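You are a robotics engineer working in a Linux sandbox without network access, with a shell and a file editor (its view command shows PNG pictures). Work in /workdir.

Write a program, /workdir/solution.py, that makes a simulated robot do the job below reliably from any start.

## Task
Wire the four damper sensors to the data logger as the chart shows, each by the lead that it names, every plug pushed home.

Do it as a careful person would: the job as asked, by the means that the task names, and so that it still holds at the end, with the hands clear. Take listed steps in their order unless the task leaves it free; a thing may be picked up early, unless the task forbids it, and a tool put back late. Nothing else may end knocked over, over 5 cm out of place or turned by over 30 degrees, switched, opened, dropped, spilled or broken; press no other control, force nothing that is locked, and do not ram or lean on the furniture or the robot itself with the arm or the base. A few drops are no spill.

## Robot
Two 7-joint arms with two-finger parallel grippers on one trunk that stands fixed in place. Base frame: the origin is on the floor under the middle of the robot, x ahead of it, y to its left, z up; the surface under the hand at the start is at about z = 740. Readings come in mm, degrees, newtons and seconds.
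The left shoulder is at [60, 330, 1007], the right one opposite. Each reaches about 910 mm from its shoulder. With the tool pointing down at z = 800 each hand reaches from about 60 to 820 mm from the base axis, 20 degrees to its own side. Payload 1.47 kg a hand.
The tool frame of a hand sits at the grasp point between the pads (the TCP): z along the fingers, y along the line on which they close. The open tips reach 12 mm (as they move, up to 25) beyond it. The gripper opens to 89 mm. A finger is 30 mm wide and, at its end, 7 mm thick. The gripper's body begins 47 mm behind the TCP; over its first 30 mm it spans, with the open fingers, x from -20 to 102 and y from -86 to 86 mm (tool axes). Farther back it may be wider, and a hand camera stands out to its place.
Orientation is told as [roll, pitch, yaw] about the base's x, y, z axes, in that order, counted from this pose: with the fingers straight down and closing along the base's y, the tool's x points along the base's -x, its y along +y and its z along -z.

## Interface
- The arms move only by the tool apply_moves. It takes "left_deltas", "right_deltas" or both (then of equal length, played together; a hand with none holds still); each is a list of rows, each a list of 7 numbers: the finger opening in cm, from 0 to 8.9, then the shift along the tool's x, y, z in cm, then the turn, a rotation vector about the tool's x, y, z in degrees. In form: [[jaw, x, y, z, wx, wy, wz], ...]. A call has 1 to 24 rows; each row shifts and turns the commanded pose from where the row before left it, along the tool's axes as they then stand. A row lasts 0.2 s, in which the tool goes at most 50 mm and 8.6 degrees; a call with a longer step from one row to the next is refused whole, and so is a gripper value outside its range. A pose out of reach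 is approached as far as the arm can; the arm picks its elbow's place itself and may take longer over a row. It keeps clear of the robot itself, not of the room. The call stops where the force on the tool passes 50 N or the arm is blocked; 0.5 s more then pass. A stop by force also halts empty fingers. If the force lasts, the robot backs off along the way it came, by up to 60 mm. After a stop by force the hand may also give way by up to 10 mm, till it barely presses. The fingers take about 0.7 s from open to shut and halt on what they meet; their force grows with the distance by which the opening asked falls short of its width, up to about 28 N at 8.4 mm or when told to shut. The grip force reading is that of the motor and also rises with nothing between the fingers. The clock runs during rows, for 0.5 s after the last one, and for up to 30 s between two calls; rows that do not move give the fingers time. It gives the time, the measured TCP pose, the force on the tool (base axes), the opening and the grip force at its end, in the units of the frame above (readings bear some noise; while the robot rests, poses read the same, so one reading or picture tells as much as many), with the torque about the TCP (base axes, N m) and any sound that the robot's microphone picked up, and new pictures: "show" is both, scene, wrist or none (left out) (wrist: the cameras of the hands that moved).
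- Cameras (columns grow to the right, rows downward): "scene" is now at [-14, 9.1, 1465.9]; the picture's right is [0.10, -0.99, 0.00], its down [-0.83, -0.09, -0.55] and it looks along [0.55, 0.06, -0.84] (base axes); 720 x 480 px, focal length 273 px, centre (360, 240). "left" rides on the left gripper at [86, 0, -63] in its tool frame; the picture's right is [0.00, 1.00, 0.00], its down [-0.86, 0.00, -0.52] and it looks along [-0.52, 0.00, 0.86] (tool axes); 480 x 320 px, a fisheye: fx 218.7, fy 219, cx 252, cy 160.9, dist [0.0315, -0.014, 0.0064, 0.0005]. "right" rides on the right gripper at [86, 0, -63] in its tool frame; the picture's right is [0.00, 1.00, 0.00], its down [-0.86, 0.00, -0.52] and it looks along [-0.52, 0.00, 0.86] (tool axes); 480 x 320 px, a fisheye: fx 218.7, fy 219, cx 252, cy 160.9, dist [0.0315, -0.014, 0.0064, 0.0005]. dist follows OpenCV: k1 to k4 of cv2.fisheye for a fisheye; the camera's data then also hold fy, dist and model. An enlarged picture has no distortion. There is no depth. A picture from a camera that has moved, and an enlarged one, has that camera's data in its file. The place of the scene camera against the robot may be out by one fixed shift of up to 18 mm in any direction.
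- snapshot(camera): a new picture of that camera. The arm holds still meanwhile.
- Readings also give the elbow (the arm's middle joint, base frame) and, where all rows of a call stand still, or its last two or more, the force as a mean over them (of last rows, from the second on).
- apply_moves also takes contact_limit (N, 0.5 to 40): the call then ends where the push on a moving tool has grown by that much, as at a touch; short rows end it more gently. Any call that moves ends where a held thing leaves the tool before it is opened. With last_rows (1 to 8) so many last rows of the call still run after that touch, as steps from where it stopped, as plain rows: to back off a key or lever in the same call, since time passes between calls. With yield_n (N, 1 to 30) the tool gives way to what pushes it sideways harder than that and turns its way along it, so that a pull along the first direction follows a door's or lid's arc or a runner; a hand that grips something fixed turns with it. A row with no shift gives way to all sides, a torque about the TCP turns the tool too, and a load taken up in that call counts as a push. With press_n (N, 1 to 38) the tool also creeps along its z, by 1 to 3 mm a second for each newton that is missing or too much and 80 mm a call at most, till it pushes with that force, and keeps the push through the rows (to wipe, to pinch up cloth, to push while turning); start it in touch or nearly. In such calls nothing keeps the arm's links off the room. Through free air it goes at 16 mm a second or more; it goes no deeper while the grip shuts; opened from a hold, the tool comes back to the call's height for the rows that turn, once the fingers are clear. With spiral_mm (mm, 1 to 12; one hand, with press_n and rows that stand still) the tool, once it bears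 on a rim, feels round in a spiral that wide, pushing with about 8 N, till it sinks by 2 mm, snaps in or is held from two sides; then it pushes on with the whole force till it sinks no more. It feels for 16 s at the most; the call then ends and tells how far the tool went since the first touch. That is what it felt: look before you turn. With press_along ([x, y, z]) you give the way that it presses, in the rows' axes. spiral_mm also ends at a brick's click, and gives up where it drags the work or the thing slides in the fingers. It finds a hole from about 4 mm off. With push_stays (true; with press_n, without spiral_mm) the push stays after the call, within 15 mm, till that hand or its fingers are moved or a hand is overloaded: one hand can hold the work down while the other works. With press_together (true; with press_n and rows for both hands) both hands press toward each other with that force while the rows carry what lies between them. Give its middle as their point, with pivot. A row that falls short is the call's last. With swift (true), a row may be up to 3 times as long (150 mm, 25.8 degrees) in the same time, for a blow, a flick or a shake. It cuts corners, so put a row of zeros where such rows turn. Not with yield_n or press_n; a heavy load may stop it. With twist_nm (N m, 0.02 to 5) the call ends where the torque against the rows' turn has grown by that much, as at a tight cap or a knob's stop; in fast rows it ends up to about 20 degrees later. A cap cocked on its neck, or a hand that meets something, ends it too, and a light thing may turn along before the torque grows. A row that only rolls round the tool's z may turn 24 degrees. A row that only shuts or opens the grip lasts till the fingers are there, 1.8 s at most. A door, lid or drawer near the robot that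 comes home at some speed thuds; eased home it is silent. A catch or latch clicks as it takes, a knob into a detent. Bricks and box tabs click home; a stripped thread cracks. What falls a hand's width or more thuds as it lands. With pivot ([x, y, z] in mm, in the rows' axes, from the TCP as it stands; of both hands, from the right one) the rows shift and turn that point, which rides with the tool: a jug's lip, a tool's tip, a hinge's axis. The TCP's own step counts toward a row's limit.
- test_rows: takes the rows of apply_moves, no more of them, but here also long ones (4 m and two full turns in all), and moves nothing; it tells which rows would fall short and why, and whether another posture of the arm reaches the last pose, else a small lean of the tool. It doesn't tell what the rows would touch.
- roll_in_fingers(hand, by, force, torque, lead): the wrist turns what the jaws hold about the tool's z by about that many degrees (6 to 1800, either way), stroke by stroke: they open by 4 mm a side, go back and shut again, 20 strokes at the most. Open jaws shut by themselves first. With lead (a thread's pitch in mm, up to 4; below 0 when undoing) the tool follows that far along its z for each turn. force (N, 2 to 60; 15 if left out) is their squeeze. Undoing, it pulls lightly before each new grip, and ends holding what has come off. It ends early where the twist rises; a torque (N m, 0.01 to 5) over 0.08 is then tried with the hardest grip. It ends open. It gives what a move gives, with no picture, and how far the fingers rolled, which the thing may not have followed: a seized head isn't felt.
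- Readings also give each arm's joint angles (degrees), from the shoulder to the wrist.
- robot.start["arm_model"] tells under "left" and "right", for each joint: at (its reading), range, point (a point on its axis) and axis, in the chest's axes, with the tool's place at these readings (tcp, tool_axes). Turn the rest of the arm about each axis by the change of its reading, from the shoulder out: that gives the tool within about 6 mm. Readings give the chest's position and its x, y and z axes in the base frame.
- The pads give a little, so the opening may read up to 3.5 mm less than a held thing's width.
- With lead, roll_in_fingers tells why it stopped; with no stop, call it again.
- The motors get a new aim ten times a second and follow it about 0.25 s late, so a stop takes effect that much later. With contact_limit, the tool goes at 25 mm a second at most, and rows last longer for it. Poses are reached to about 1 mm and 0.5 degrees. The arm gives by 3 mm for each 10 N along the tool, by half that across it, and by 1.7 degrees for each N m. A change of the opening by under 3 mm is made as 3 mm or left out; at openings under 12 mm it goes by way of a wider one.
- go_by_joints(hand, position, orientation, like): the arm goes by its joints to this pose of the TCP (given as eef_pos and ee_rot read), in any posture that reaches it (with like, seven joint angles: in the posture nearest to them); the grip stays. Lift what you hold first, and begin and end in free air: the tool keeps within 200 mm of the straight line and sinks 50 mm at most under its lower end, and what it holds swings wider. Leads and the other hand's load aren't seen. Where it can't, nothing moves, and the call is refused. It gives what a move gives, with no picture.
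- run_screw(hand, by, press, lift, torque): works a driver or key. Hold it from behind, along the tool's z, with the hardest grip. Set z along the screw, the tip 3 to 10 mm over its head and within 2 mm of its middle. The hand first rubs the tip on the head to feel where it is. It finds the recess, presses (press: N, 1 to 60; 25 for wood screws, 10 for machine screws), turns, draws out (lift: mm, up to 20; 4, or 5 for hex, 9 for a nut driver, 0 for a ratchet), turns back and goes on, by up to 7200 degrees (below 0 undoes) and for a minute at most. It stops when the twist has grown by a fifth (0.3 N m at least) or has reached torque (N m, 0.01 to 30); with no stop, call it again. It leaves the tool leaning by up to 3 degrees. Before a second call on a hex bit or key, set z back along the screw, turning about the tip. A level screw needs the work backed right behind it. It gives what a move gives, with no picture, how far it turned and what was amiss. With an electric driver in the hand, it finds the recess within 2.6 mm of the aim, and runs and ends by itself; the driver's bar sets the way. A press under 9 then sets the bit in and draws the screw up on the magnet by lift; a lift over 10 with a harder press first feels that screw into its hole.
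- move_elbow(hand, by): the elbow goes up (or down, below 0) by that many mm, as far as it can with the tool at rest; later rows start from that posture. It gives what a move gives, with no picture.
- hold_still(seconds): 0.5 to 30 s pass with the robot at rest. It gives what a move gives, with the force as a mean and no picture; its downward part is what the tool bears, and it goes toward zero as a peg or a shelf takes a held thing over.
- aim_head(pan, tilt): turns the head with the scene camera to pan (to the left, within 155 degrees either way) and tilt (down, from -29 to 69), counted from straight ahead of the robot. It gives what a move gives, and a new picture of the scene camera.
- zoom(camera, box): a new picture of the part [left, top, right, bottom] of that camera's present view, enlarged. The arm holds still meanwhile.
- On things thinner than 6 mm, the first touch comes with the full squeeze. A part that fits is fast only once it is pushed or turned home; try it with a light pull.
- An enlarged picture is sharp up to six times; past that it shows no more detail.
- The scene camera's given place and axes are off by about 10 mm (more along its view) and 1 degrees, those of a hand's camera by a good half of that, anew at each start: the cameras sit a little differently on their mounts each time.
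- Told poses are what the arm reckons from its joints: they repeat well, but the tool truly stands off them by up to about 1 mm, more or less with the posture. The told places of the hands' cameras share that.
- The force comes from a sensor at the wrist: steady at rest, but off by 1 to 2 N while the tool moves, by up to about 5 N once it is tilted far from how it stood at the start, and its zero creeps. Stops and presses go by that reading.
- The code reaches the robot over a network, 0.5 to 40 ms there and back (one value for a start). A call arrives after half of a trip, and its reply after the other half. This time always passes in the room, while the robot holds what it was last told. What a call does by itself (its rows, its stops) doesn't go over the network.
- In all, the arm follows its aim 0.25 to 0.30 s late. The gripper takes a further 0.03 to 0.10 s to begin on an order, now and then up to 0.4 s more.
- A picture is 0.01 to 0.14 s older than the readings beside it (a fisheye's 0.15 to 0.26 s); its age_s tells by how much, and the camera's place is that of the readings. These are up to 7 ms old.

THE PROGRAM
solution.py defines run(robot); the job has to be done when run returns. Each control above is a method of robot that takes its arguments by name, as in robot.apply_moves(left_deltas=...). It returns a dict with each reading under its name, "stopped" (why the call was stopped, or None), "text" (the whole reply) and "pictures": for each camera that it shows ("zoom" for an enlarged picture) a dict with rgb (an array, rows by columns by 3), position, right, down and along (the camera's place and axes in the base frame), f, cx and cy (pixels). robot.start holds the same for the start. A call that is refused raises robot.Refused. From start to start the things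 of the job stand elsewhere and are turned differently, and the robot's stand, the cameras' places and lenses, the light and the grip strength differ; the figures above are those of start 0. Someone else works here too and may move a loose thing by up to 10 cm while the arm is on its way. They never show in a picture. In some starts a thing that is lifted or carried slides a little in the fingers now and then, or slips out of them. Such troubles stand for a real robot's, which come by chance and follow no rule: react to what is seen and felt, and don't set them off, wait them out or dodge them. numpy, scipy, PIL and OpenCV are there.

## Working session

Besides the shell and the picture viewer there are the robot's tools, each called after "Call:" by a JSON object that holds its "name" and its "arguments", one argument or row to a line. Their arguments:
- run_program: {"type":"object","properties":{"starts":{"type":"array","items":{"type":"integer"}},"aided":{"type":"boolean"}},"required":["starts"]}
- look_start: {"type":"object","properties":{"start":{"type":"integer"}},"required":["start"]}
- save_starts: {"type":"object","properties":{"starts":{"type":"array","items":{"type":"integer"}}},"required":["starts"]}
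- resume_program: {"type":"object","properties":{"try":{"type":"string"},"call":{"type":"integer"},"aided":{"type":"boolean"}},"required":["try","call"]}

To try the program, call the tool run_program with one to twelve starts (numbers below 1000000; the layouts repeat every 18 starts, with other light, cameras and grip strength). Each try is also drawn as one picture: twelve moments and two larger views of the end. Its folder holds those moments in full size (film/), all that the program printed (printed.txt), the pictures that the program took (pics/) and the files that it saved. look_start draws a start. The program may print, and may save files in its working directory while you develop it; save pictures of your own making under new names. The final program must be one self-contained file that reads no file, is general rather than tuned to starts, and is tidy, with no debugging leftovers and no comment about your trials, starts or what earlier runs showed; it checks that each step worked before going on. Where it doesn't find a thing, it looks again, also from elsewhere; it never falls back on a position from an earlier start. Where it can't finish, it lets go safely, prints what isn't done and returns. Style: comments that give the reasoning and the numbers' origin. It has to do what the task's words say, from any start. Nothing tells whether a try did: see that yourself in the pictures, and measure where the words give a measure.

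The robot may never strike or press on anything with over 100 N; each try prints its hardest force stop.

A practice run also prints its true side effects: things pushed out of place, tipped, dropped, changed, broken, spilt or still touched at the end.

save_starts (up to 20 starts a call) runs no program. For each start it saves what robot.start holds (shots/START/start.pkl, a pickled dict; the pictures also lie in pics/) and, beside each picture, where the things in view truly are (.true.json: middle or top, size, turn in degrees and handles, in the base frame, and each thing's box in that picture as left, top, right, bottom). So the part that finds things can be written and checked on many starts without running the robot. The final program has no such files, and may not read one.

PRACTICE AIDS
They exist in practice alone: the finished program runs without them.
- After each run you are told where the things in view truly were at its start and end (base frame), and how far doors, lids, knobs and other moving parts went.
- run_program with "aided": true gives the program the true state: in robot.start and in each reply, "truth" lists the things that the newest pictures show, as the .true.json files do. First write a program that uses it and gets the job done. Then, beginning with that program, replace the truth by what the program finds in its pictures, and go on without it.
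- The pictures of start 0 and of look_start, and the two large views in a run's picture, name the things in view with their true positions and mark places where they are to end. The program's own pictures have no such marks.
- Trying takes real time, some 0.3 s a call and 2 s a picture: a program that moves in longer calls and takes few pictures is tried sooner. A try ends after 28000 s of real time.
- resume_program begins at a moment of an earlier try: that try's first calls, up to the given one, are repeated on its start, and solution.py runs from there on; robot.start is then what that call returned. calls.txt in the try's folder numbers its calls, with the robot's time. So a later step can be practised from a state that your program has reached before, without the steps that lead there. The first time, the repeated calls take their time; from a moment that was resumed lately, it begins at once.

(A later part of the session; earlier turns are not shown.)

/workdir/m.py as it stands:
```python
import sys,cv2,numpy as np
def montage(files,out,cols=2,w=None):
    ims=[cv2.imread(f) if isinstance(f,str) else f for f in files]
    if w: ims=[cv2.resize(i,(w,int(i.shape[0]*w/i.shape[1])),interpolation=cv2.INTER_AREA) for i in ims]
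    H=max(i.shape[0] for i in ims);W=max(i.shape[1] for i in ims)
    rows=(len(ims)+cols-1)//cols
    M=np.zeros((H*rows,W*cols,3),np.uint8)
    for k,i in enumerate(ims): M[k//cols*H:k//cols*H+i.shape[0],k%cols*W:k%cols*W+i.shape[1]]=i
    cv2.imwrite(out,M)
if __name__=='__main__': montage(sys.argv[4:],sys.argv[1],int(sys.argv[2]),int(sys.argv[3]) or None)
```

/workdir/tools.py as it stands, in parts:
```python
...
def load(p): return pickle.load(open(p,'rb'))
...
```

```bash
mkdir -p /workdir/src && cd /workdir && cat > src/a_head.py <<'E'
"""Wire the four damper sensors to the data logger as the chart shows.

The scene camera finds the sockets, reads the chart and keeps track of the
plugs.  The plugs are then taken one at a time: a hand camera measures the
plug, the hand takes it from above by its square body, feels for the front of
the box with the pin, lines the pin up with the socket in one picture and
pushes it straight home.  Lengths are in mm, angles in degrees, forces in N,
and places are in the base frame unless a comment says otherwise.
"""
import cv2
import numpy as np
from scipy import ndimage
from scipy.optimize import least_squares, linear_sum_assignment, minimize
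from scipy.spatial.transform import Rotation

X, Y, Z = np.eye(3)
TABLE_Z = 740.0                     # given with the task

# The rig is one bolted unit with its sockets in a row that faces the robot.
# Its sizes were measured in camera pictures and by touch.
SOCKET_Y = np.array([332, 231.5, 93, 31, -31, -93, -231.5, -332])  # from the logger's middle
SENSORS, CHANNELS = (0, 1, 6, 7), (2, 3, 4, 5)                     # indices into SOCKET_Y
SOCKET_Z = TABLE_Z + 45
SOCKET_RADIUS = 3.1
BOX_TOP = TABLE_Z + 88

# A plug along its axis, from its middle (measured in enlarged pictures): the
# black boot from -27 to -15, the coloured square body to 9, the metal collar
# to 17 and the pin to 27.
BODY_WIDTH = 15.0
BODY_MIDDLE = -3.0
PIN_TIP = 27.0
PIN_LENGTH = 10.0
CABLE_WIDTH = 4.3

HUES = {"red": 0, "yellow": 48, "green": 140, "blue": 222}   # of the leads, in degrees


class Trouble(Exception):
    """A step did not work out; the text says which."""


def unit(v):
    return v / np.linalg.norm(v)


def heading(yaw):
    return np.array([np.cos(np.radians(yaw)), np.sin(np.radians(yaw)), 0.0])


def turned(roll, pitch, yaw):
    return Rotation.from_euler("xyz", [roll, pitch, yaw], degrees=True).as_matrix()


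def tool_axes(roll, pitch, yaw):
    """The tool's axes, as columns, for an orientation as the robot tells it."""
    return turned(roll, pitch, yaw) @ np.diag([-1.0, 1.0, -1.0])


def ramp(value, low, high):
    return np.clip((value - low) / (high - low), 0, 1)


# ------------------------------------------------------------------ pictures

class View:
    """A picture and its camera, whose told place is corrected by `fix`.

    `fix` is a shift (mm) and a rotation vector (degrees) in the camera's
    mount, that is in the axes `mount`: the tool's for a hand camera.
    """

    def __init__(self, picture, fix=np.zeros(6), mount=np.eye(3)):
        self.picture, self.mount, self.rgb = picture, mount, picture["rgb"]
        told = np.array([picture["right"], picture["down"], picture["along"]], float)
        self.axes = Rotation.from_rotvec(mount @ fix[3:], degrees=True).apply(told)
        self.eye = np.array(picture["position"], float) + mount @ fix[:3]
        self.focal = np.array([picture["f"], picture.get("fy", picture["f"])], float)
        self.centre = np.array([picture["cx"], picture["cy"]], float)

    def fixed(self, fix):
        return View(self.picture, fix, self.mount)

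    def project(self, points):
        d = (np.asarray(points, float) - self.eye) @ self.axes.T
        if self.picture.get("model") == "fisheye":
            r = np.hypot(d[..., :1], d[..., 1:2]) + 1e-9
            angle = np.arctan2(r, d[..., 2:])
            bent = angle * np.polyval([*self.picture["dist"][::-1], 1], angle ** 2)
            return self.centre + self.focal * d[..., :2] * bent / r
        return self.centre + self.focal * d[..., :2] / d[..., 2:]

    def slide_to(self, point, on_plane, normal=Z):
        """Where the line of sight through `point` meets a plane."""
        ray = point - self.eye
        return self.eye + ray * ((on_plane - self.eye) @ normal) / (ray @ normal)

    def box(self, point, half_width):
        """The zoom box that shows `half_width` mm to both sides of a point."""
        half = half_width * self.focal[0] / np.linalg.norm(point - self.eye)
        if self.picture.get("model") != "fisheye":
            half = half_width * self.focal[0] / ((point - self.eye) @ self.axes[2])
            half = np.array([half, half * self.rgb.shape[0] / self.rgb.shape[1]])
        size = np.array(self.rgb.shape[1::-1])
        half = np.minimum(half, size / 2)
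        middle = np.clip(self.project(point), half, size - half)
        return [int(round(c)) for c in (*(middle - half), *(middle + half))]


def sheet(middle, right, down, half_width, half_height, step):
    """A grid of points on a plane, laid out like the pixels of a picture."""
    across = np.arange(-half_width, half_width + 1e-6, step)
    along = np.arange(-half_height, half_height + 1e-6, step)
    return middle + across[None, :, None] * right + along[:, None, None] * down


def flatten(views, points):
    """What the views show at a grid of points (0..1; black where none does)."""
    flat = np.zeros(points.shape, np.float32)
    best = np.zeros(points.shape[:2])
    for view in views:
        uv = view.project(points).astype(np.float32)
        inside = np.minimum(uv, np.array(view.rgb.shape[1::-1]) - uv).min(axis=2)
        part = cv2.remap(view.rgb, uv[..., 0] - 0.5, uv[..., 1] - 0.5, cv2.INTER_LINEAR,
                         borderMode=cv2.BORDER_REPLICATE)
        flat[inside > best] = part[inside > best] / 255
        best = np.maximum(best, inside)
    return flat


def to_hsv(rgb, blur=0.8):
    rgb = rgb.astype(np.float32) / (255 if rgb.dtype == np.uint8 else 1)
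    return cv2.split(cv2.cvtColor(cv2.GaussianBlur(rgb, (0, 0), blur), cv2.COLOR_RGB2HSV))


def colourness(hsv, colour):
    """How surely (0..1) each pixel has a lead's colour.

    The leads are saturated by 0.6 or more and the bench by 0.25 at most.
    Near black the grain alone gives saturation, so some chroma is needed too.
    """
    hue, saturation, value = hsv
    off = np.abs((hue - HUES[colour] + 180) % 360 - 180)
    return ramp(off, 35, 22) * ramp(saturation, 0.35, 0.55) * ramp(saturation * value, 0.04, 0.09)


def disc(size):
    return cv2.getStructuringElement(cv2.MORPH_ELLIPSE, (int(size) | 1,) * 2)


def socket_score(flat, step):
    """How much each pixel of a box's front looks like a socket's middle.

    A socket is a dark disc in a light rim, so the picture has to get lighter
    outward all the way round; lettering fails in some directions.
    """
    grey = np.log(cv2.GaussianBlur(flat.mean(axis=2), (0, 0), 0.2 / step) + 0.03)

    def shifted(radius, angle):
        shift = np.float32([[1, 0, radius * np.cos(angle) / step], [0, 1, radius * np.sin(angle) / step]])
        return cv2.warpAffine(grey, shift, grey.shape[::-1], flags=cv2.INTER_LINEAR | cv2.WARP_INVERSE_MAP,
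                              borderMode=cv2.BORDER_REPLICATE)

    rise = np.array([shifted(SOCKET_RADIUS + 0.35, a) - shifted(SOCKET_RADIUS - 0.7, a)
                     for a in np.linspace(0, 2 * np.pi, 16, endpoint=False)])
    return rise.mean(axis=0) - rise.std(axis=0)


def peak(score):
    return np.unravel_index(np.argmax(score), score.shape)
E
cat > src/b_rig.py <<'E'


# ------------------------------------------------------- the rig and the chart

def find_logger(view):
    """The rough middle of the logger's front: it is the largest navy patch over the bench."""
    points = sheet(np.array([550, 0, TABLE_Z + 60]), -Y, -X, 420, 260, 2)
    hue, saturation, _ = to_hsv(flatten([view], points), 1)
    navy = cv2.morphologyEx(np.uint8((np.abs(hue - 222) < 20) & (saturation > 0.4)), cv2.MORPH_OPEN, disc(9))
    count, labels, stats, _ = cv2.connectedComponentsWithStats(navy)
    if count < 2:
        raise Trouble("the logger is not in sight")
    middle, _, _ = cv2.minAreaRect(np.float32(points[labels == 1 + np.argmax(stats[1:, 4])][:, :2]))
    # The patch takes in the lid, so its middle lies some 28 mm behind the front.
    return np.array([middle[0] - 28, middle[1], SOCKET_Z])


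def find_sockets(views, guess):
    """All eight sockets, by laying their known spacing over the front of the rig."""
    step = 0.4
    points = sheet(guess, -Y, -Z, 390, 45, step)
    score = socket_score(flatten(views, points), step)
    # The cap lets no single socket, nor a round letter, outweigh the others.
    near = np.minimum(ndimage.maximum_filter(score, 11), 0.3)[::2, ::2]
    row, column = np.array(near.shape) // 2
    best = (-np.inf, None)
    for scale in np.arange(0.94, 1.07, 0.005):        # the camera's distance may be off by some %
        for slope in np.arange(-0.09, 0.091, 0.005):
            offsets = np.round(np.outer(-SOCKET_Y * scale, [slope, 1]) / (2 * step)).astype(int)
            total = sum(np.roll(near, -o[0], axis=0)[:, column + o[1] - 40:column + o[1] + 41] for o in offsets)
            i, j = peak(total)
            if total[i, j] > best[0]:
                best = (total[i, j], 2 * (offsets + [i, column + j - 40]))
    found = {}
    for k, (i, j) in enumerate(best[1]):
        window = np.s_[max(i - 8, 0):i + 9, max(j - 8, 0):j + 9]
        if score[window].size and score[window].max() > 0.12:
            found[k] = views[0].slide_to(points[window][peak(score[window])], guess)
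    if len(found) < 6:
        raise Trouble("the sockets are not in sight")
    # A straight row through those found also places any that a lead hides.
    line = np.polyfit(SOCKET_Y[list(found)], np.array(list(found.values())), 1)
    return SOCKET_Y[:, None] * line[0] + line[1]
E
cat > build.sh <<'E'
#!/bin/bash
cd /workdir; cat src/[a-y]_*.py > core.py
E
chmod +x build.sh; ./build.sh; cat > t2.py <<'E'
from core import *
import pickle,time
np.set_printoptions(precision=1,suppress=True,linewidth=170)
L=lambda s,n: View(pickle.load(open(f'sv/{s}/{n}.pkl','rb'))[0])
for s in range(18):
    t=time.time()
    g=find_logger(L(s,'002_over'))
    tiles=[L(s,f'00{i}_rig') for i in (3,4,5)]
    S=find_sockets(tiles,g)
    print(s,g,S[0],S[-1],round(np.linalg.norm(S[0]-S[-1])/664,3),round(time.time()-t,2))
E
python t2.py
```

```text
0 [495.  37. 785.] [495.3 353.1 785. ] [ 500.3 -290.6  785. ] 0.969 0.71
1 [562.6 -26.7 785. ] [569.2 302.4 785. ] [ 559.9 -354.8  785. ] 0.99 0.58
2 [513.    0.5 785. ] [506.1 326.9 785. ] [ 519.1 -329.4  785. ] 0.989 0.61
3 [522. -48. 785.] [522.  279.9 785. ] [ 522. -373.  785.] 0.983 0.6
4 [588.   51.1 785. ] [592.1 372.  785. ] [ 588.5 -272.   785. ] 0.97 0.6
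5 [553. -52. 785.] [550.9 274.6 785. ] [ 557. -388.  785.] 0.998 0.58
6 [482.  67. 785.] [509.8 393.8 785. ] [ 509.8 -256.3  785. ] 0.979 0.58
7 [505.  11. 785.] [504.2 336.4 785. ] [ 507.5 -319.1  785. ] 0.987 0.59
8 [516.  13. 785.] [511.3 341.5 785. ] [ 521.6 -321.7  785. ] 0.999 0.6
9 [585. -89. 785.] [585.1 238.4 785. ] [ 583.9 -432.5  785. ] 1.01 0.58
10 [474.7  90.2 785. ] [476.7 426.1 785. ] [ 467.6 -249.6  785. ] 1.018 0.6
11 [442.  66. 785.] [439.8 395.1 785. ] [ 441.6 -266.5  785. ] 0.996 0.59
12 [583.4  24.6 785. ] [586.3 373.4 785. ] [ 575.  -324.9  785. ] 1.052 0.6
13 [464.  -5. 785.] [461.7 325.8 785. ] [ 463.6 -334.5  785. ] 0.994 0.58
14 [567.   15.9 785. ] [570.8 336.6 785. ] [ 564.6 -315.3  785. ] 0.982 0.59
15 [446.1 -36.9 785. ] [448.5 295.  785. ] [ 441.4 -364.7  785. ] 0.994 0.61
16 [ 455.5 -102.8  785. ] [460.6 223.6 785. ] [ 447.1 -438.3  785. ] 0.997 0.63
17 [632. -68. 785.] [629.1 264.4 785. ] [ 636.9 -409.3  785. ] 1.015 0.62
```

```bash
cd /workdir; cat > t3.py <<'E'
from core import *
import pickle,time
np.set_printoptions(precision=2,suppress=True,linewidth=170)
L=lambda s,n: View(pickle.load(open(f'sv/{s}/{n}.pkl','rb'))[0])
out=[]
for s in (6,7,12):
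    g=find_logger(L(s,'002_over'))
    tiles=[L(s,f'00{i}_rig') for i in (3,4,5)]
    points = sheet(g, -Y, -Z, 390, 45, .4); f=flatten(tiles, points)
    sc = socket_score(f, .4)
    out+= [(f*255).astype(np.uint8)[...,::-1], cv2.cvtColor(np.uint8(np.clip(sc*600,0,255)),cv2.COLOR_GRAY2BGR)]
cv2.imwrite('v/a.png',np.vstack(out))
E
python t3.py
```

```text
(no output)
```

View /workdir/v/a.png

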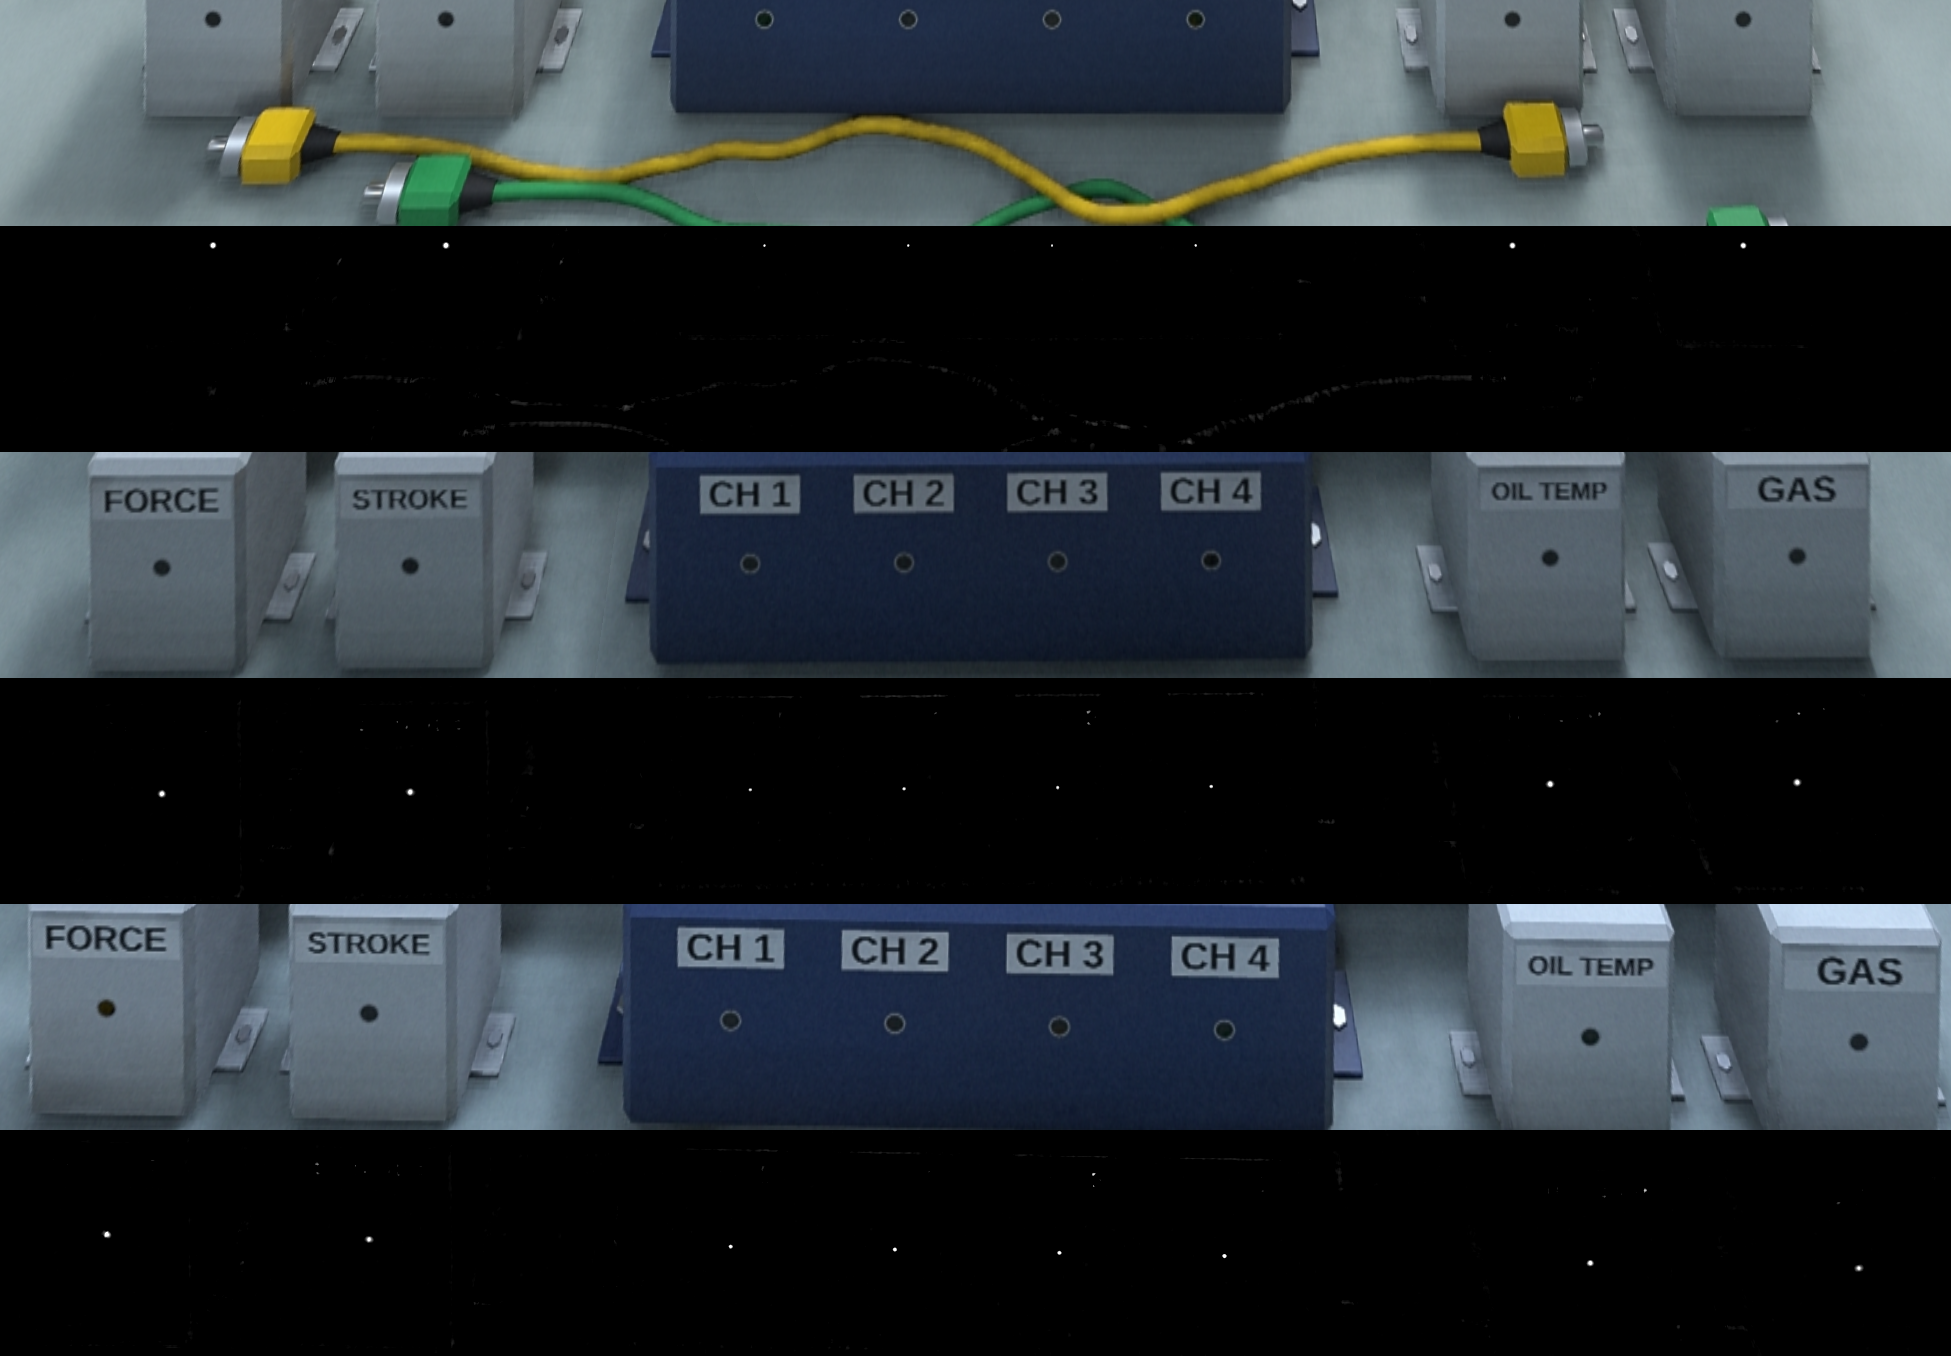

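```bash
cd /workdir; sed -i 's/points = sheet(guess, -Y, -Z, 390, 45, step)/points = sheet(guess, -Y, -Z, 390, 75, step)/' src/b_rig.py; cat >> src/b_rig.py <<'E'


def ink_of(flat, stroke):
    """Dark lettering (0..1) on a light ground; strokes are under `stroke` pixels wide."""
    grey = flat.max(axis=2)            # the brightest channel, so a coloured lead is no ink
    ground = cv2.morphologyEx(grey, cv2.MORPH_CLOSE, disc(stroke))
    return np.where(ground > 0.7 * np.percentile(ground, 90), 1 - grey / (ground + 1e-3), 0).astype(np.float32)


def framed_word(rgb, region):
    """The word within one of the chart's frames, seen straight on and cut out tightly."""
    hull = cv2.convexHull(cv2.findNonZero(np.uint8(region)))[:, 0].astype(np.float32)
    corners = np.array([hull[np.argmax(hull @ d)] for d in ((-1, -1), (1, -1), (1, 1), (-1, 1))])
    square = cv2.getPerspectiveTransform(corners, np.float32([[-4, -4], [164, -4], [164, 64], [-4, 64]]))
    ink = ink_of(cv2.warpPerspective(rgb, square, (160, 60)) / 255, 21)
    left, top, width, height = cv2.boundingRect(np.uint8(ink > 0.4))
    return ink[top:top + height, left:left + width]


def chart_rows(view):
    """{colour: (sensor word, channel word)}: a row is a coloured bar between two framed words."""
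    grey = view.rgb.max(axis=2).astype(np.float32)
    ground = cv2.morphologyEx(grey, cv2.MORPH_CLOSE, disc(9))
    _, patches, patch_stats, _ = cv2.connectedComponentsWithStats(np.uint8(grey > 0.8 * ground), connectivity=4)
    hsv, rows = to_hsv(view.rgb), {}
    for colour in HUES:
        count, bars, stats, _ = cv2.connectedComponentsWithStats(np.uint8(colourness(hsv, colour) > 0.5))
        for bar in range(1, count):
            left, _, length, height, _ = stats[bar]
            if length < 60 or height > 0.4 * length:
                continue
            words = []
            for end, outward in ((left + 3, -1), (left + length - 4, 1)):
                row = int(np.flatnonzero(bars[:, end] == bar).mean())
                columns = np.clip(end + outward * np.arange(length // 20, length // 4), 0, grey.shape[1] - 1)
                patch = np.bincount(patches[row - 5:row + 6, columns].ravel(), minlength=2)[1:].argmax() + 1
                _, _, width, height, area = patch_stats[patch]
                if 0.2 * length < width < length and 0.1 * length < height < width and area > 0.4 * width * height:
                    words.append(framed_word(view.rgb, patches == patch))
            if len(words) == 2 and all(word.size for word in words):
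                rows[colour] = words
    if len(rows) < len(HUES):
        raise Trouble("the chart is not in sight")
    return rows


def likeness(word, label):
    """The best correlation of a word with a label (0.4 mm a pixel), at any size of print."""
    def at(width, height):
        sized = cv2.copyMakeBorder(cv2.resize(word, (width, height), interpolation=cv2.INTER_AREA),
                                   3, 3, 6, 6, cv2.BORDER_CONSTANT)
        return cv2.matchTemplate(label, cv2.GaussianBlur(sized, (0, 0), 1), cv2.TM_CCOEFF_NORMED).max()

    _, width, height = max((at(w, h), w, h) for w in range(66, 125, 4) for h in range(14, 35, 4))
    return max(at(w, h) for w in range(width - 3, width + 4) for h in range(height - 2, height + 3))


def read_chart(chart, views, sockets):
    """{colour: (sensor socket, channel socket)}.

    The chart and the labels share one typeface, so the chart's words are
    matched with the labels as pictures.  Each socket has a label 27 mm over
    it and another on the lid; the better one counts, as a lead may cover one.
    """
    rows = chart_rows(chart)
    labels = [[ink_of(flatten(views, points), 13) for points in
               (sheet(socket + 27 * Z, -Y, -Z, 29, 11, 0.4),
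                sheet(socket + (BOX_TOP - SOCKET_Z) * Z + 24 * X, -Y, -X, 29, 19, 0.4))] for socket in sockets]
    wiring = {colour: [] for colour in rows}
    for side, group in enumerate((SENSORS, CHANNELS)):
        fit = np.array([[max(likeness(rows[colour][side], label) for label in labels[k]) for k in group]
                        for colour in rows])
        _, chosen = linear_sum_assignment(fit, maximize=True)
        DEBUG.append((fit, labels, rows))
        if np.sum(chosen == fit.argmax(axis=1)) < 3 or np.median(fit.max(axis=1)) < 0.7:
            raise Trouble("the chart's words do not match the labels")
        for colour, k in zip(rows, chosen):
            wiring[colour].append(group[k])
    return wiring
DEBUG=[]
E
./build.sh; cat > t2.py <<'E'
from core import *
import core
import pickle,time
np.set_printoptions(precision=2,suppress=True,linewidth=170)
L=lambda s,n: View(pickle.load(open(f'sv/{s}/{n}.pkl','rb'))[0])
out=[]
for s in range(18):
    g=find_logger(L(s,'002_over'))
    tiles=[L(s,f'00{i}_rig') for i in (3,4,5)]
    S=find_sockets(tiles,g)
    t=time.time(); core.DEBUG.clear()
    try: w=read_chart(L(s,'006_chart'),tiles,S)
    except Trouble as e: print(s,e); continue
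    m=[]
    for fit,lab,rows in core.DEBUG:
        o=np.sort(fit,axis=1); m.append((o[:,-1].min(),(o[:,-1]-o[:,-2]).min()))
    print(s,w,np.array(m).ravel(),round(time.time()-t,1))
    if s<6: out.append(np.hstack([np.vstack(l) for l in lab]))
cv2.imwrite('v/a.png',np.vstack(out)*300)
E
python t2.py
```

```text
0 {'red': [7, 4], 'yellow': [0, 3], 'green': [6, 2], 'blue': [1, 5]} [0.93 0.35 0.94 0.05] 3.4
1 {'red': [7, 4], 'yellow': [0, 3], 'green': [6, 2], 'blue': [1, 5]} [0.9  0.36 0.95 0.05] 3.5
2 {'red': [7, 4], 'yellow': [0, 3], 'green': [6, 2], 'blue': [1, 5]} [0.88 0.31 0.93 0.04] 3.4
3 {'red': [7, 4], 'yellow': [0, 3], 'green': [6, 2], 'blue': [1, 5]} [0.94 0.37 0.97 0.05] 3.6
4 {'red': [7, 4], 'yellow': [0, 3], 'green': [6, 2], 'blue': [1, 5]} [0.93 0.36 0.95 0.06] 3.5
5 {'red': [7, 4], 'yellow': [0, 3], 'green': [6, 2], 'blue': [1, 5]} [0.93 0.35 0.96 0.05] 3.5
6 {'red': [7, 4], 'yellow': [0, 3], 'green': [6, 2], 'blue': [1, 5]} [0.95 0.37 0.97 0.05] 3.6
7 the chart is not in sight
8 {'red': [7, 4], 'yellow': [0, 3], 'green': [6, 2], 'blue': [1, 5]} [0.9  0.34 0.94 0.05] 3.6
9 {'red': [7, 4], 'yellow': [0, 3], 'green': [6, 2], 'blue': [1, 5]} [0.94 0.38 0.97 0.05] 3.5
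10 the chart is not in sight
11 {'red': [7, 4], 'yellow': [0, 3], 'green': [6, 2], 'blue': [1, 5]} [0.95 0.39 0.97 0.06] 3.8
12 the chart is not in sight
13 {'red': [7, 4], 'yellow': [0, 3], 'green': [6, 2], 'blue': [1, 5]} [0.96 0.39 0.97 0.06] 3.6
14 {'red': [7, 4], 'yellow': [0, 3], 'green': [6, 2], 'blue': [1, 5]} [0.94 0.35 0.97 0.06] 3.6
15 {'red': [7, 4], 'yellow': [0, 3], 'green': [6, 2], 'blue': [1, 5]} [0.95 0.36 0.96 0.05] 3.5
16 {'red': [7, 4], 'yellow': [0, 3], 'green': [6, 2], 'blue': [1, 5]} [0.89 0.36 0.92 0.04] 3.7
17 {'red': [7, 4], 'yellow': [0, 3], 'green': [6, 2], 'blue': [1, 5]} [0.94 0.32 0.97 0.05] 3.8[ WARN:0@72.785] global loadsave.cpp:1063 imwrite_ Unsupported depth image for selected encoder is fallbacked to CV_8U.
```

View /workdir/v/a.png

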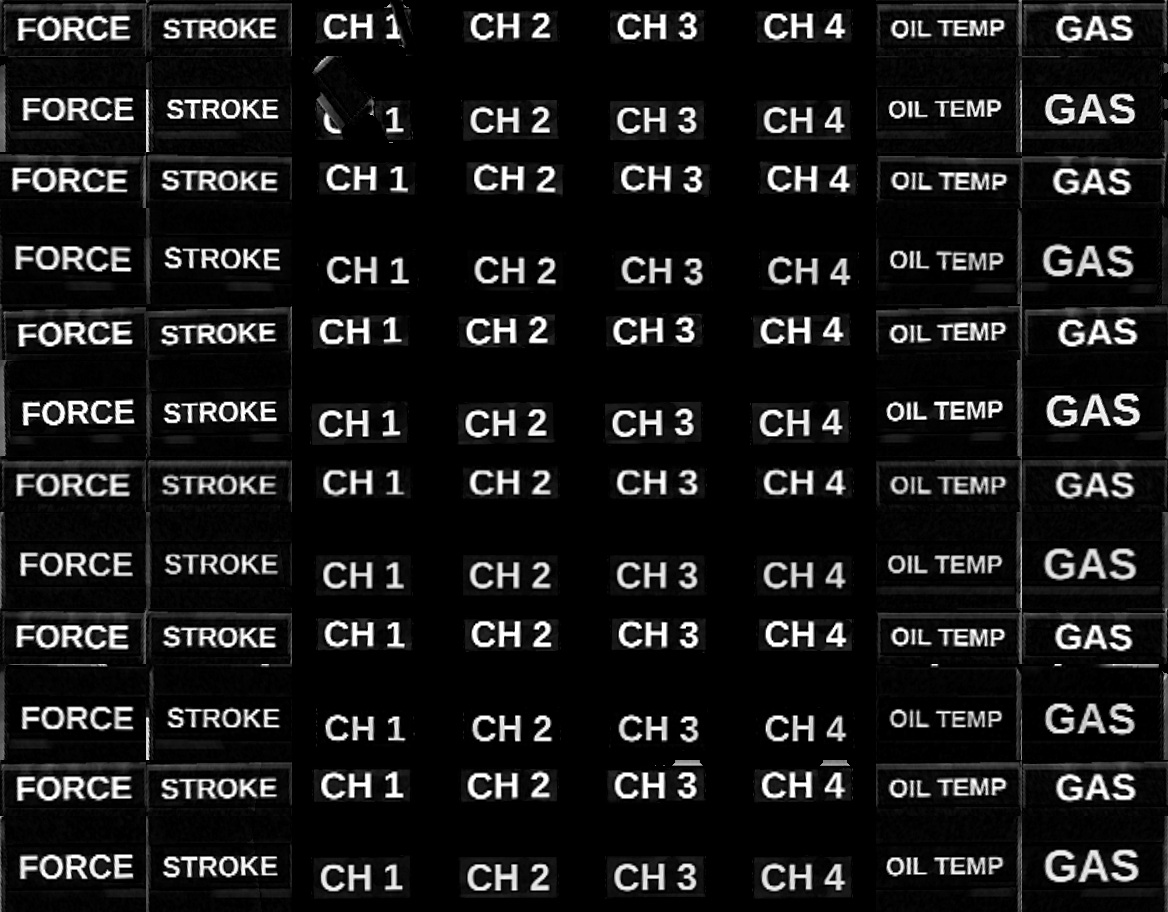

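```bash
cd /workdir; cat > t3.py <<'E'
from core import *
from m import montage
import pickle,time
L=lambda s,n: View(pickle.load(open(f'sv/{s}/{n}.pkl','rb'))[0])
out=[]
for s in (7,10,12):
    view=L(s,'006_chart')
    grey = view.rgb.max(axis=2).astype(np.float32)
    ground = cv2.morphologyEx(grey, cv2.MORPH_CLOSE, disc(9))
    out+=[view.rgb[...,::-1],cv2.cvtColor(np.uint8(grey>0.8*ground)*255,8)]
montage(out,'v/a.png',2)
import json
for s in range(18):
    T=json.load(open(f'shots/{s}/pics/000_scene.true.json'))['things']
    print(s,[(t['centre'],t.get('size')) for t in T if 'chart' in t['name']], sorted([tuple(t['centre'][:2]) for t in T if 'plug' in t['name']])[:2])
E
python t3.py
```

```text
0 [([783.0, -9.0, 923.0], [420.0, 193.0, 365.0])] [(336.0, -158.0), (356.0, -314.0)]
1 [] [(391.0, -357.0), (403.0, 182.0)]
2 [] [(341.0, 363.0), (378.0, -175.0)]
3 [([770.0, 36.0, 923.0], [420.0, 193.0, 365.0])] [(286.0, 174.0), (298.0, -365.0)]
4 [] [(488.0, 186.0), (511.0, -252.0)]
5 [] [(329.0, 245.0), (336.0, -295.0)]
6 [([799.0, 59.0, 923.0], [420.0, 193.0, 365.0])] [(307.0, -325.0), (369.0, 211.0)]
7 [] [(286.0, 211.0), (298.0, -328.0)]
8 [([764.0, -36.0, 923.0], [420.0, 193.0, 365.0])] [(286.0, 364.0), (338.0, -173.0)]
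9 [] [(325.0, 151.0), (329.0, -388.0)]
10 [([701.0, -20.0, 923.0], [420.0, 193.0, 365.0])] [(260.0, -230.0), (283.0, 309.0)]
11 [([734.0, 1.0, 923.0], [420.0, 193.0, 365.0])] [(230.0, 339.0), (273.0, -199.0)]
12 [([811.0, 83.0, 923.0], [420.0, 193.0, 365.0])] [(348.0, 345.0), (362.0, -140.0)]
13 [([730.0, -88.0, 923.0], [420.0, 193.0, 365.0])] [(245.0, -218.0), (347.0, 312.0)]
14 [] [(380.0, -177.0), (418.0, 146.0)]
15 [([761.0, 28.0, 923.0], [420.0, 193.0, 365.0])] [(299.0, -329.0), (329.0, -417.0)]
16 [([750.0, -112.0, 923.0], [420.0, 193.0, 365.0])] [(269.0, -428.0), (293.0, 111.0)]
17 [] [(389.0, 234.0), (412.0, -305.0)]
```

View /workdir/v/a.png

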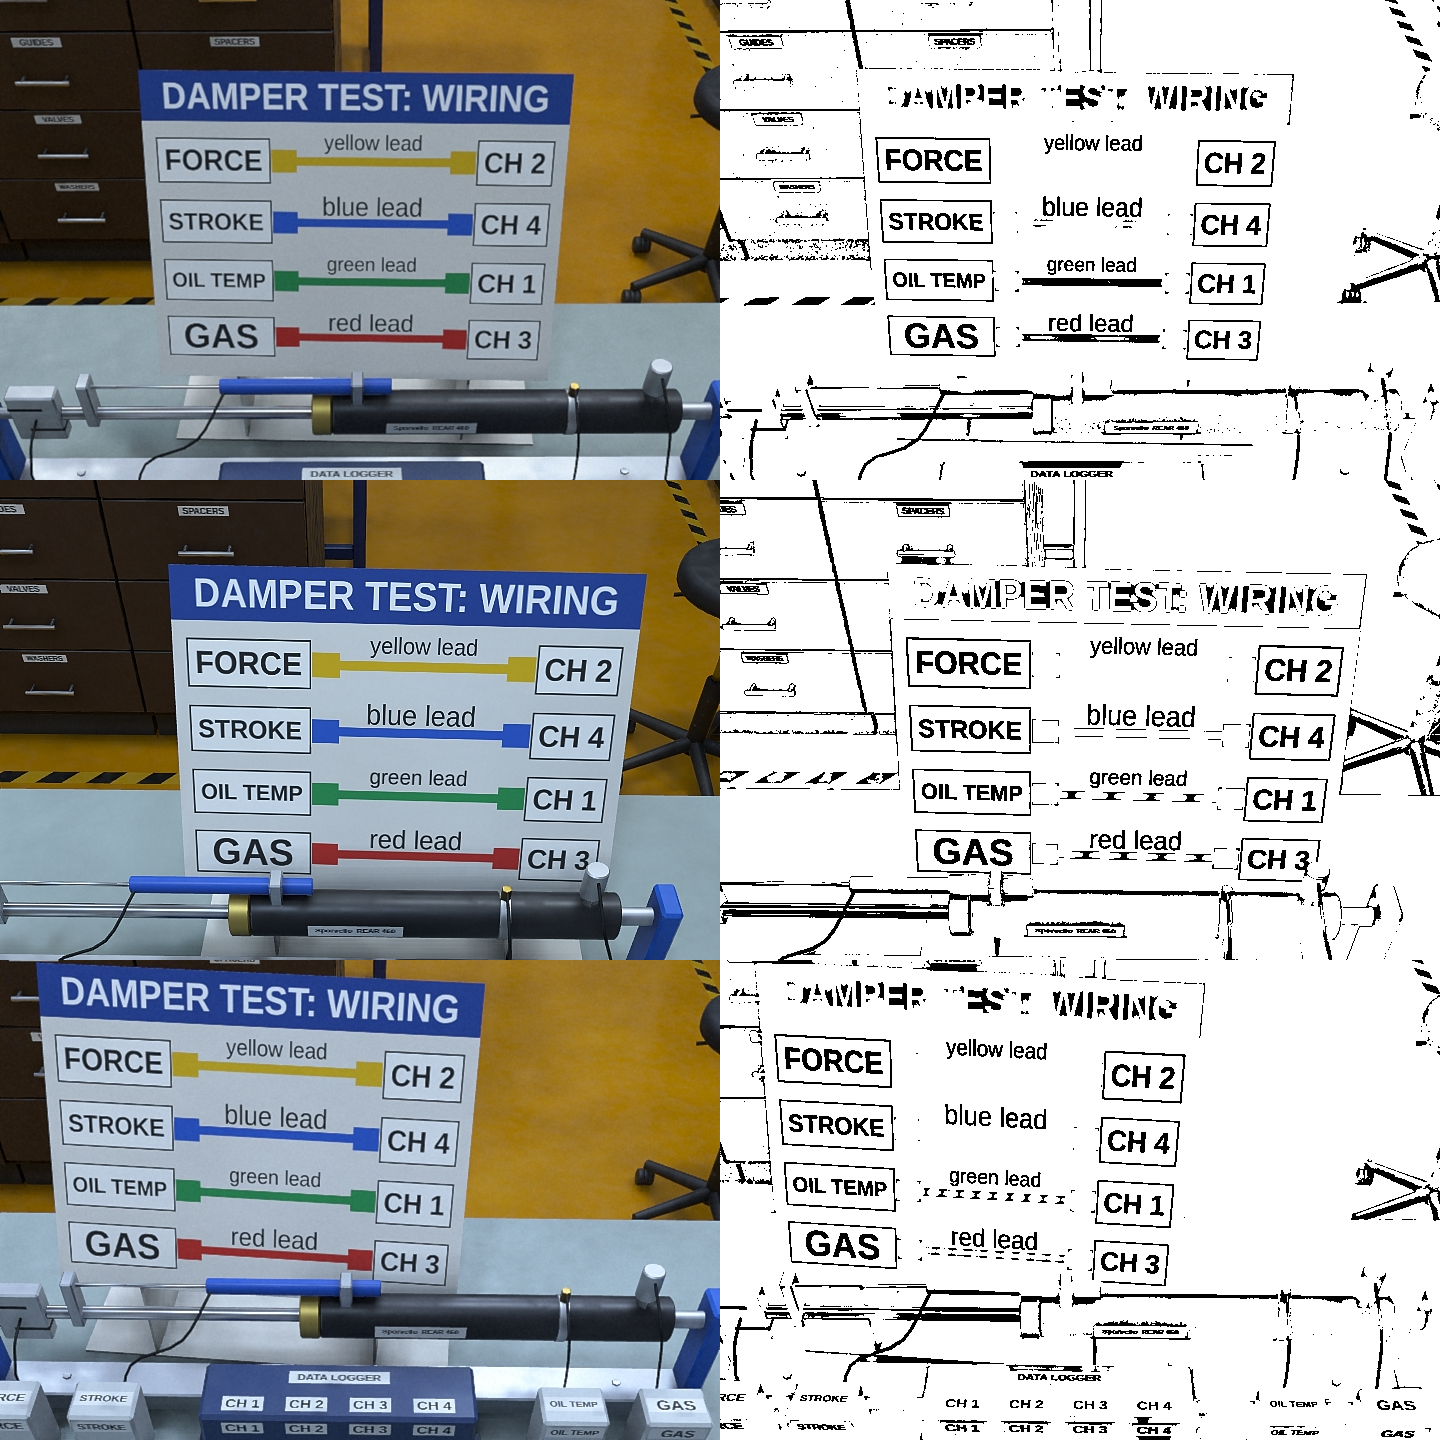

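```bash
cd /workdir; python - <<'E'
s=open('src/b_rig.py').read()
a=s.index('def framed_word'); b=s.index('def likeness')
s=s[:a]+'''def chart_bar(hsv, colour):
    """The two ends of a colour's bar on the chart: a long line with a thick block at each end."""
    count, labels, stats, _ = cv2.connectedComponentsWithStats(np.uint8(colourness(hsv, colour) > 0.5))
    for k in 1 + np.argsort(-stats[1:, cv2.CC_STAT_WIDTH]):
        left, _, length, height, _ = stats[k]
        if length < 60 or height > 0.4 * length:
            continue
        bar = labels[:, left:left + length] == k
        thickness, block = bar.sum(axis=0), length // 16
        shaft = np.percentile(thickness[4 * block:-4 * block], 90)
        if min(thickness[block], thickness[-block]) > 1.7 * shaft:
            rows, columns = np.nonzero(bar)
            line = np.polyfit(columns, rows, 1)
            return [(left + column, np.polyval(line, column)) for column in (-0.5, length - 0.5)]
    raise Trouble("the chart is not in sight")


def cut_word(ink):
    """The letters in a window, without the bits of frame that reach in from its edges."""
    _, labels = cv2.connectedComponents(np.uint8(ink > 0.4))
    edge = np.concatenate([[0], labels[0], labels[-1], labels[:, 0], labels[:, -1]])
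    letters = cv2.morphologyEx(np.uint8(~np.isin(labels, edge)), cv2.MORPH_OPEN, disc(3))
    left, top, width, height = cv2.boundingRect(letters)
    return ink[top:top + max(height, 1), left:left + max(width, 1)]


def chart_rows(view):
    """{colour: (sensor word, channel word)}, the words being pictures of their ink."""
    hsv = to_hsv(view.rgb)
    bars = sorted(((chart_bar(hsv, colour), colour) for colour in HUES), key=lambda bar: bar[0][0][1])
    # Seen straight on, with bars 400 pixels long and 140 apart, the frames of
    # the words are 100 high, and 225 wide on the left and 150 on the right.
    seen = np.float32([end for ends, _ in bars for end in ends])
    straight = np.float32([(column, 70 + 140 * row) for row in range(len(bars)) for column in (250, 650)])
    square, _ = cv2.findHomography(seen, straight)
    if square is None or np.abs(cv2.perspectiveTransform(seen[None], square) - straight).max() > 10:
        raise Trouble("the chart's rows are not in line")
    ink = ink_of(cv2.warpPerspective(view.rgb, square, (830, 140 * len(bars))) / 255, 25)
    return {colour: [cut_word(ink[140 * row + 30:140 * row + 110, left:right])
                     for left, right in ((26, 244), (656, 800))] for row, (_, colour) in enumerate(bars)}


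'''+s[b:]
open('src/b_rig.py','w').write(s)
E
./build.sh; sed -i 's/    if s<6: out.append.*/    out.append(np.hstack([cv2.resize(w,(140,40)) for r in rows.values() for w in r]))/' t2.py; python t2.py
```

```text
0 {'yellow': [0, 3], 'blue': [1, 5], 'green': [6, 2], 'red': [7, 4]} [0.93 0.34 0.94 0.05] 3.7
1 {'yellow': [0, 3], 'blue': [1, 5], 'green': [6, 2], 'red': [7, 4]} [0.91 0.36 0.96 0.05] 3.8
2 {'yellow': [0, 3], 'blue': [1, 5], 'green': [6, 2], 'red': [7, 4]} [0.88 0.33 0.93 0.04] 3.7
3 {'yellow': [0, 3], 'blue': [1, 5], 'green': [6, 2], 'red': [7, 4]} [0.95 0.37 0.97 0.06] 3.8
4 {'yellow': [0, 3], 'blue': [1, 5], 'green': [6, 2], 'red': [7, 4]} [0.94 0.36 0.95 0.05] 3.7
5 {'yellow': [0, 3], 'blue': [1, 5], 'green': [6, 2], 'red': [7, 4]} [0.93 0.36 0.96 0.06] 3.7
6 {'yellow': [0, 3], 'blue': [1, 5], 'green': [6, 2], 'red': [7, 4]} [0.96 0.37 0.97 0.05] 3.5
7 {'yellow': [0, 3], 'blue': [1, 5], 'green': [6, 2], 'red': [7, 4]} [0.95 0.37 0.98 0.06] 3.7
8 {'yellow': [0, 3], 'blue': [1, 5], 'green': [6, 2], 'red': [7, 4]} [0.9  0.34 0.95 0.05] 3.6
9 {'yellow': [0, 3], 'blue': [1, 5], 'green': [6, 2], 'red': [7, 4]} [0.95 0.38 0.98 0.06] 3.7
10 {'yellow': [0, 3], 'blue': [1, 5], 'green': [6, 2], 'red': [7, 4]} [0.93 0.35 0.95 0.05] 3.7
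11 {'yellow': [0, 3], 'blue': [1, 5], 'green': [6, 2], 'red': [7, 4]} [0.95 0.39 0.97 0.05] 3.6
12 {'yellow': [0, 3], 'blue': [1, 5], 'green': [6, 2], 'red': [7, 4]} [0.93 0.37 0.97 0.06] 3.7
13 {'yellow': [0, 3], 'blue': [1, 5], 'green': [6, 2], 'red': [7, 4]} [0.96 0.38 0.98 0.05] 3.6
14 {'yellow': [0, 3], 'blue': [1, 5], 'green': [6, 2], 'red': [7, 4]} [0.94 0.33 0.97 0.06] 3.6
15 {'yellow': [0, 3], 'blue': [1, 5], 'green': [6, 2], 'red': [7, 4]} [0.94 0.35 0.97 0.05] 3.6
16 {'yellow': [0, 3], 'blue': [1, 5], 'green': [6, 2], 'red': [7, 4]} [0.89 0.36 0.94 0.05] 3.5
17 {'yellow': [0, 3], 'blue': [1, 5], 'green': [6, 2], 'red': [7, 4]} [0.93 0.32 0.97 0.06] 3.6[ WARN:0@84.267] global loadsave.cpp:1063 imwrite_ Unsupported depth image for selected encoder is fallbacked to CV_8U.
```

View /workdir/v/a.png

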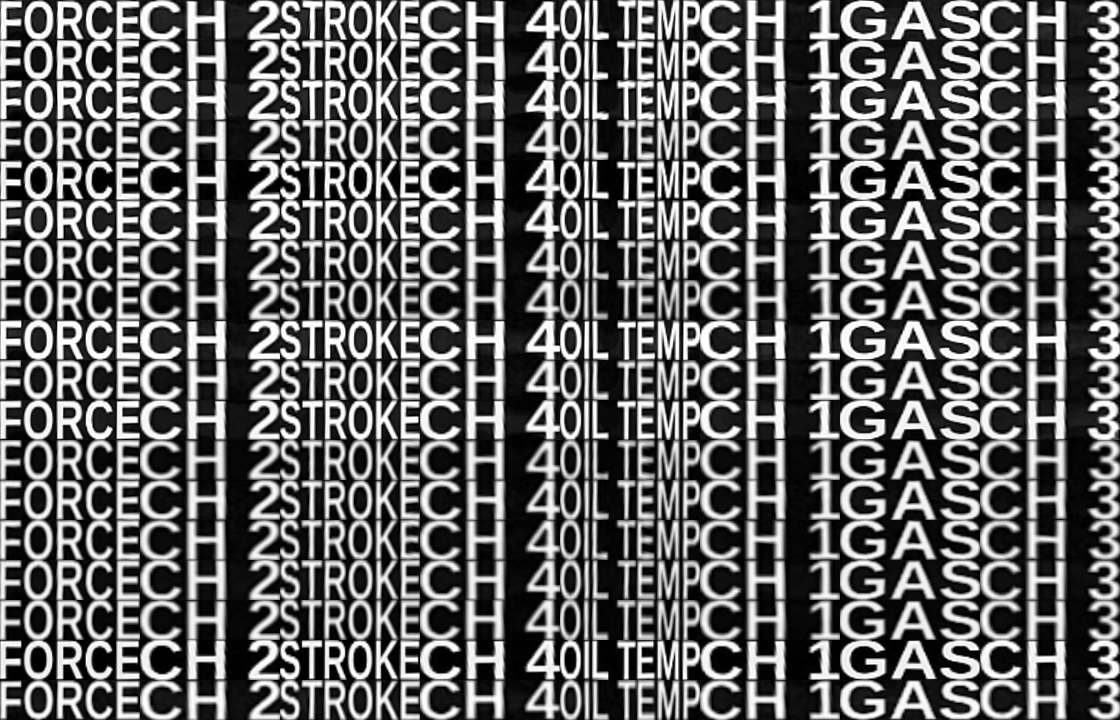

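```bash
cd /workdir; for d in runs/005_* runs/006_* runs/008* runs/009*; do echo $d $(stat -c '%y' $d/solution.py | cut -c12-19) $(stat -c '%y' $d/001_*.png | cut -c12-19) $(stat -c '%y' $d/printed.txt | cut -c12-19) $(stat -c '%y' $d/film.png | cut -c12-19); done; cat runs/008_start1/calls.txt | head -30
```

```text
runs/005_start0 16:16:36 16:16:51 16:16:51 00:00:00
runs/005_start1 16:14:18 16:14:35 16:14:35 00:00:00
runs/005_start10 16:16:37 16:16:50 16:16:50 00:00:00
runs/005_start11 16:15:42 16:15:56 16:15:56 00:00:00
runs/005_start2 16:14:25 16:14:42 16:14:42 00:00:00
runs/005_start3 16:14:39 16:14:54 16:14:54 00:00:00
runs/005_start4 16:16:24 16:16:37 16:16:37 00:00:00
runs/005_start5 16:17:09 16:17:21 16:17:21 00:00:00
runs/005_start6 16:15:16 16:15:30 16:15:30 00:00:00
runs/005_start7 16:15:25 16:15:41 16:15:41 00:00:00
runs/005_start8 16:15:38 16:15:54 16:15:54 00:00:00
runs/005_start9 16:16:18 16:16:35 16:16:35 00:00:00
runs/006_start12 16:19:21 16:19:33 16:19:33 00:00:00
runs/006_start13 16:19:17 16:19:30 16:19:30 00:00:00
runs/006_start14 16:18:34 16:18:48 16:18:48 00:00:00
runs/006_start15 16:18:33 16:18:47 16:18:47 00:00:00
runs/006_start16 16:18:23 16:18:39 16:18:39 00:00:00
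runs/006_start17 16:18:29 16:18:42 16:18:42 00:00:00
runs/008_start1 16:28:04 16:28:47 16:32:08 00:00:00
runs/009_start1 16:34:03 16:35:40 16:37:01 00:00:00
1 2.3 s apply_moves
2 3.6 s apply_moves
3 6.6 s apply_moves
4 7.5 s apply_moves
5 8.5 s hold_still
6 9.5 s hold_still
7 10.5 s hold_still
8 11.8 s apply_moves
9 13.0 s apply_moves
10 13.9 s apply_moves
11 15.0 s apply_moves
12 15.0 s snapshot
13 15.1 s zoom
14 16.2 s apply_moves
15 17.3 s apply_moves
16 17.3 s zoom
17 20.3 s apply_moves
18 21.4 s apply_moves
19 22.5 s apply_moves
20 22.5 s zoom
21 23.3 s apply_moves
22 24.4 s apply_moves
23 24.4 s zoom
24 25.6 s apply_moves
25 26.7 s apply_moves
26 27.8 s apply_moves
27 28.9 s apply_moves
28 30.0 s apply_moves
29 31.2 s apply_moves
30 32.3 s apply_moves
```

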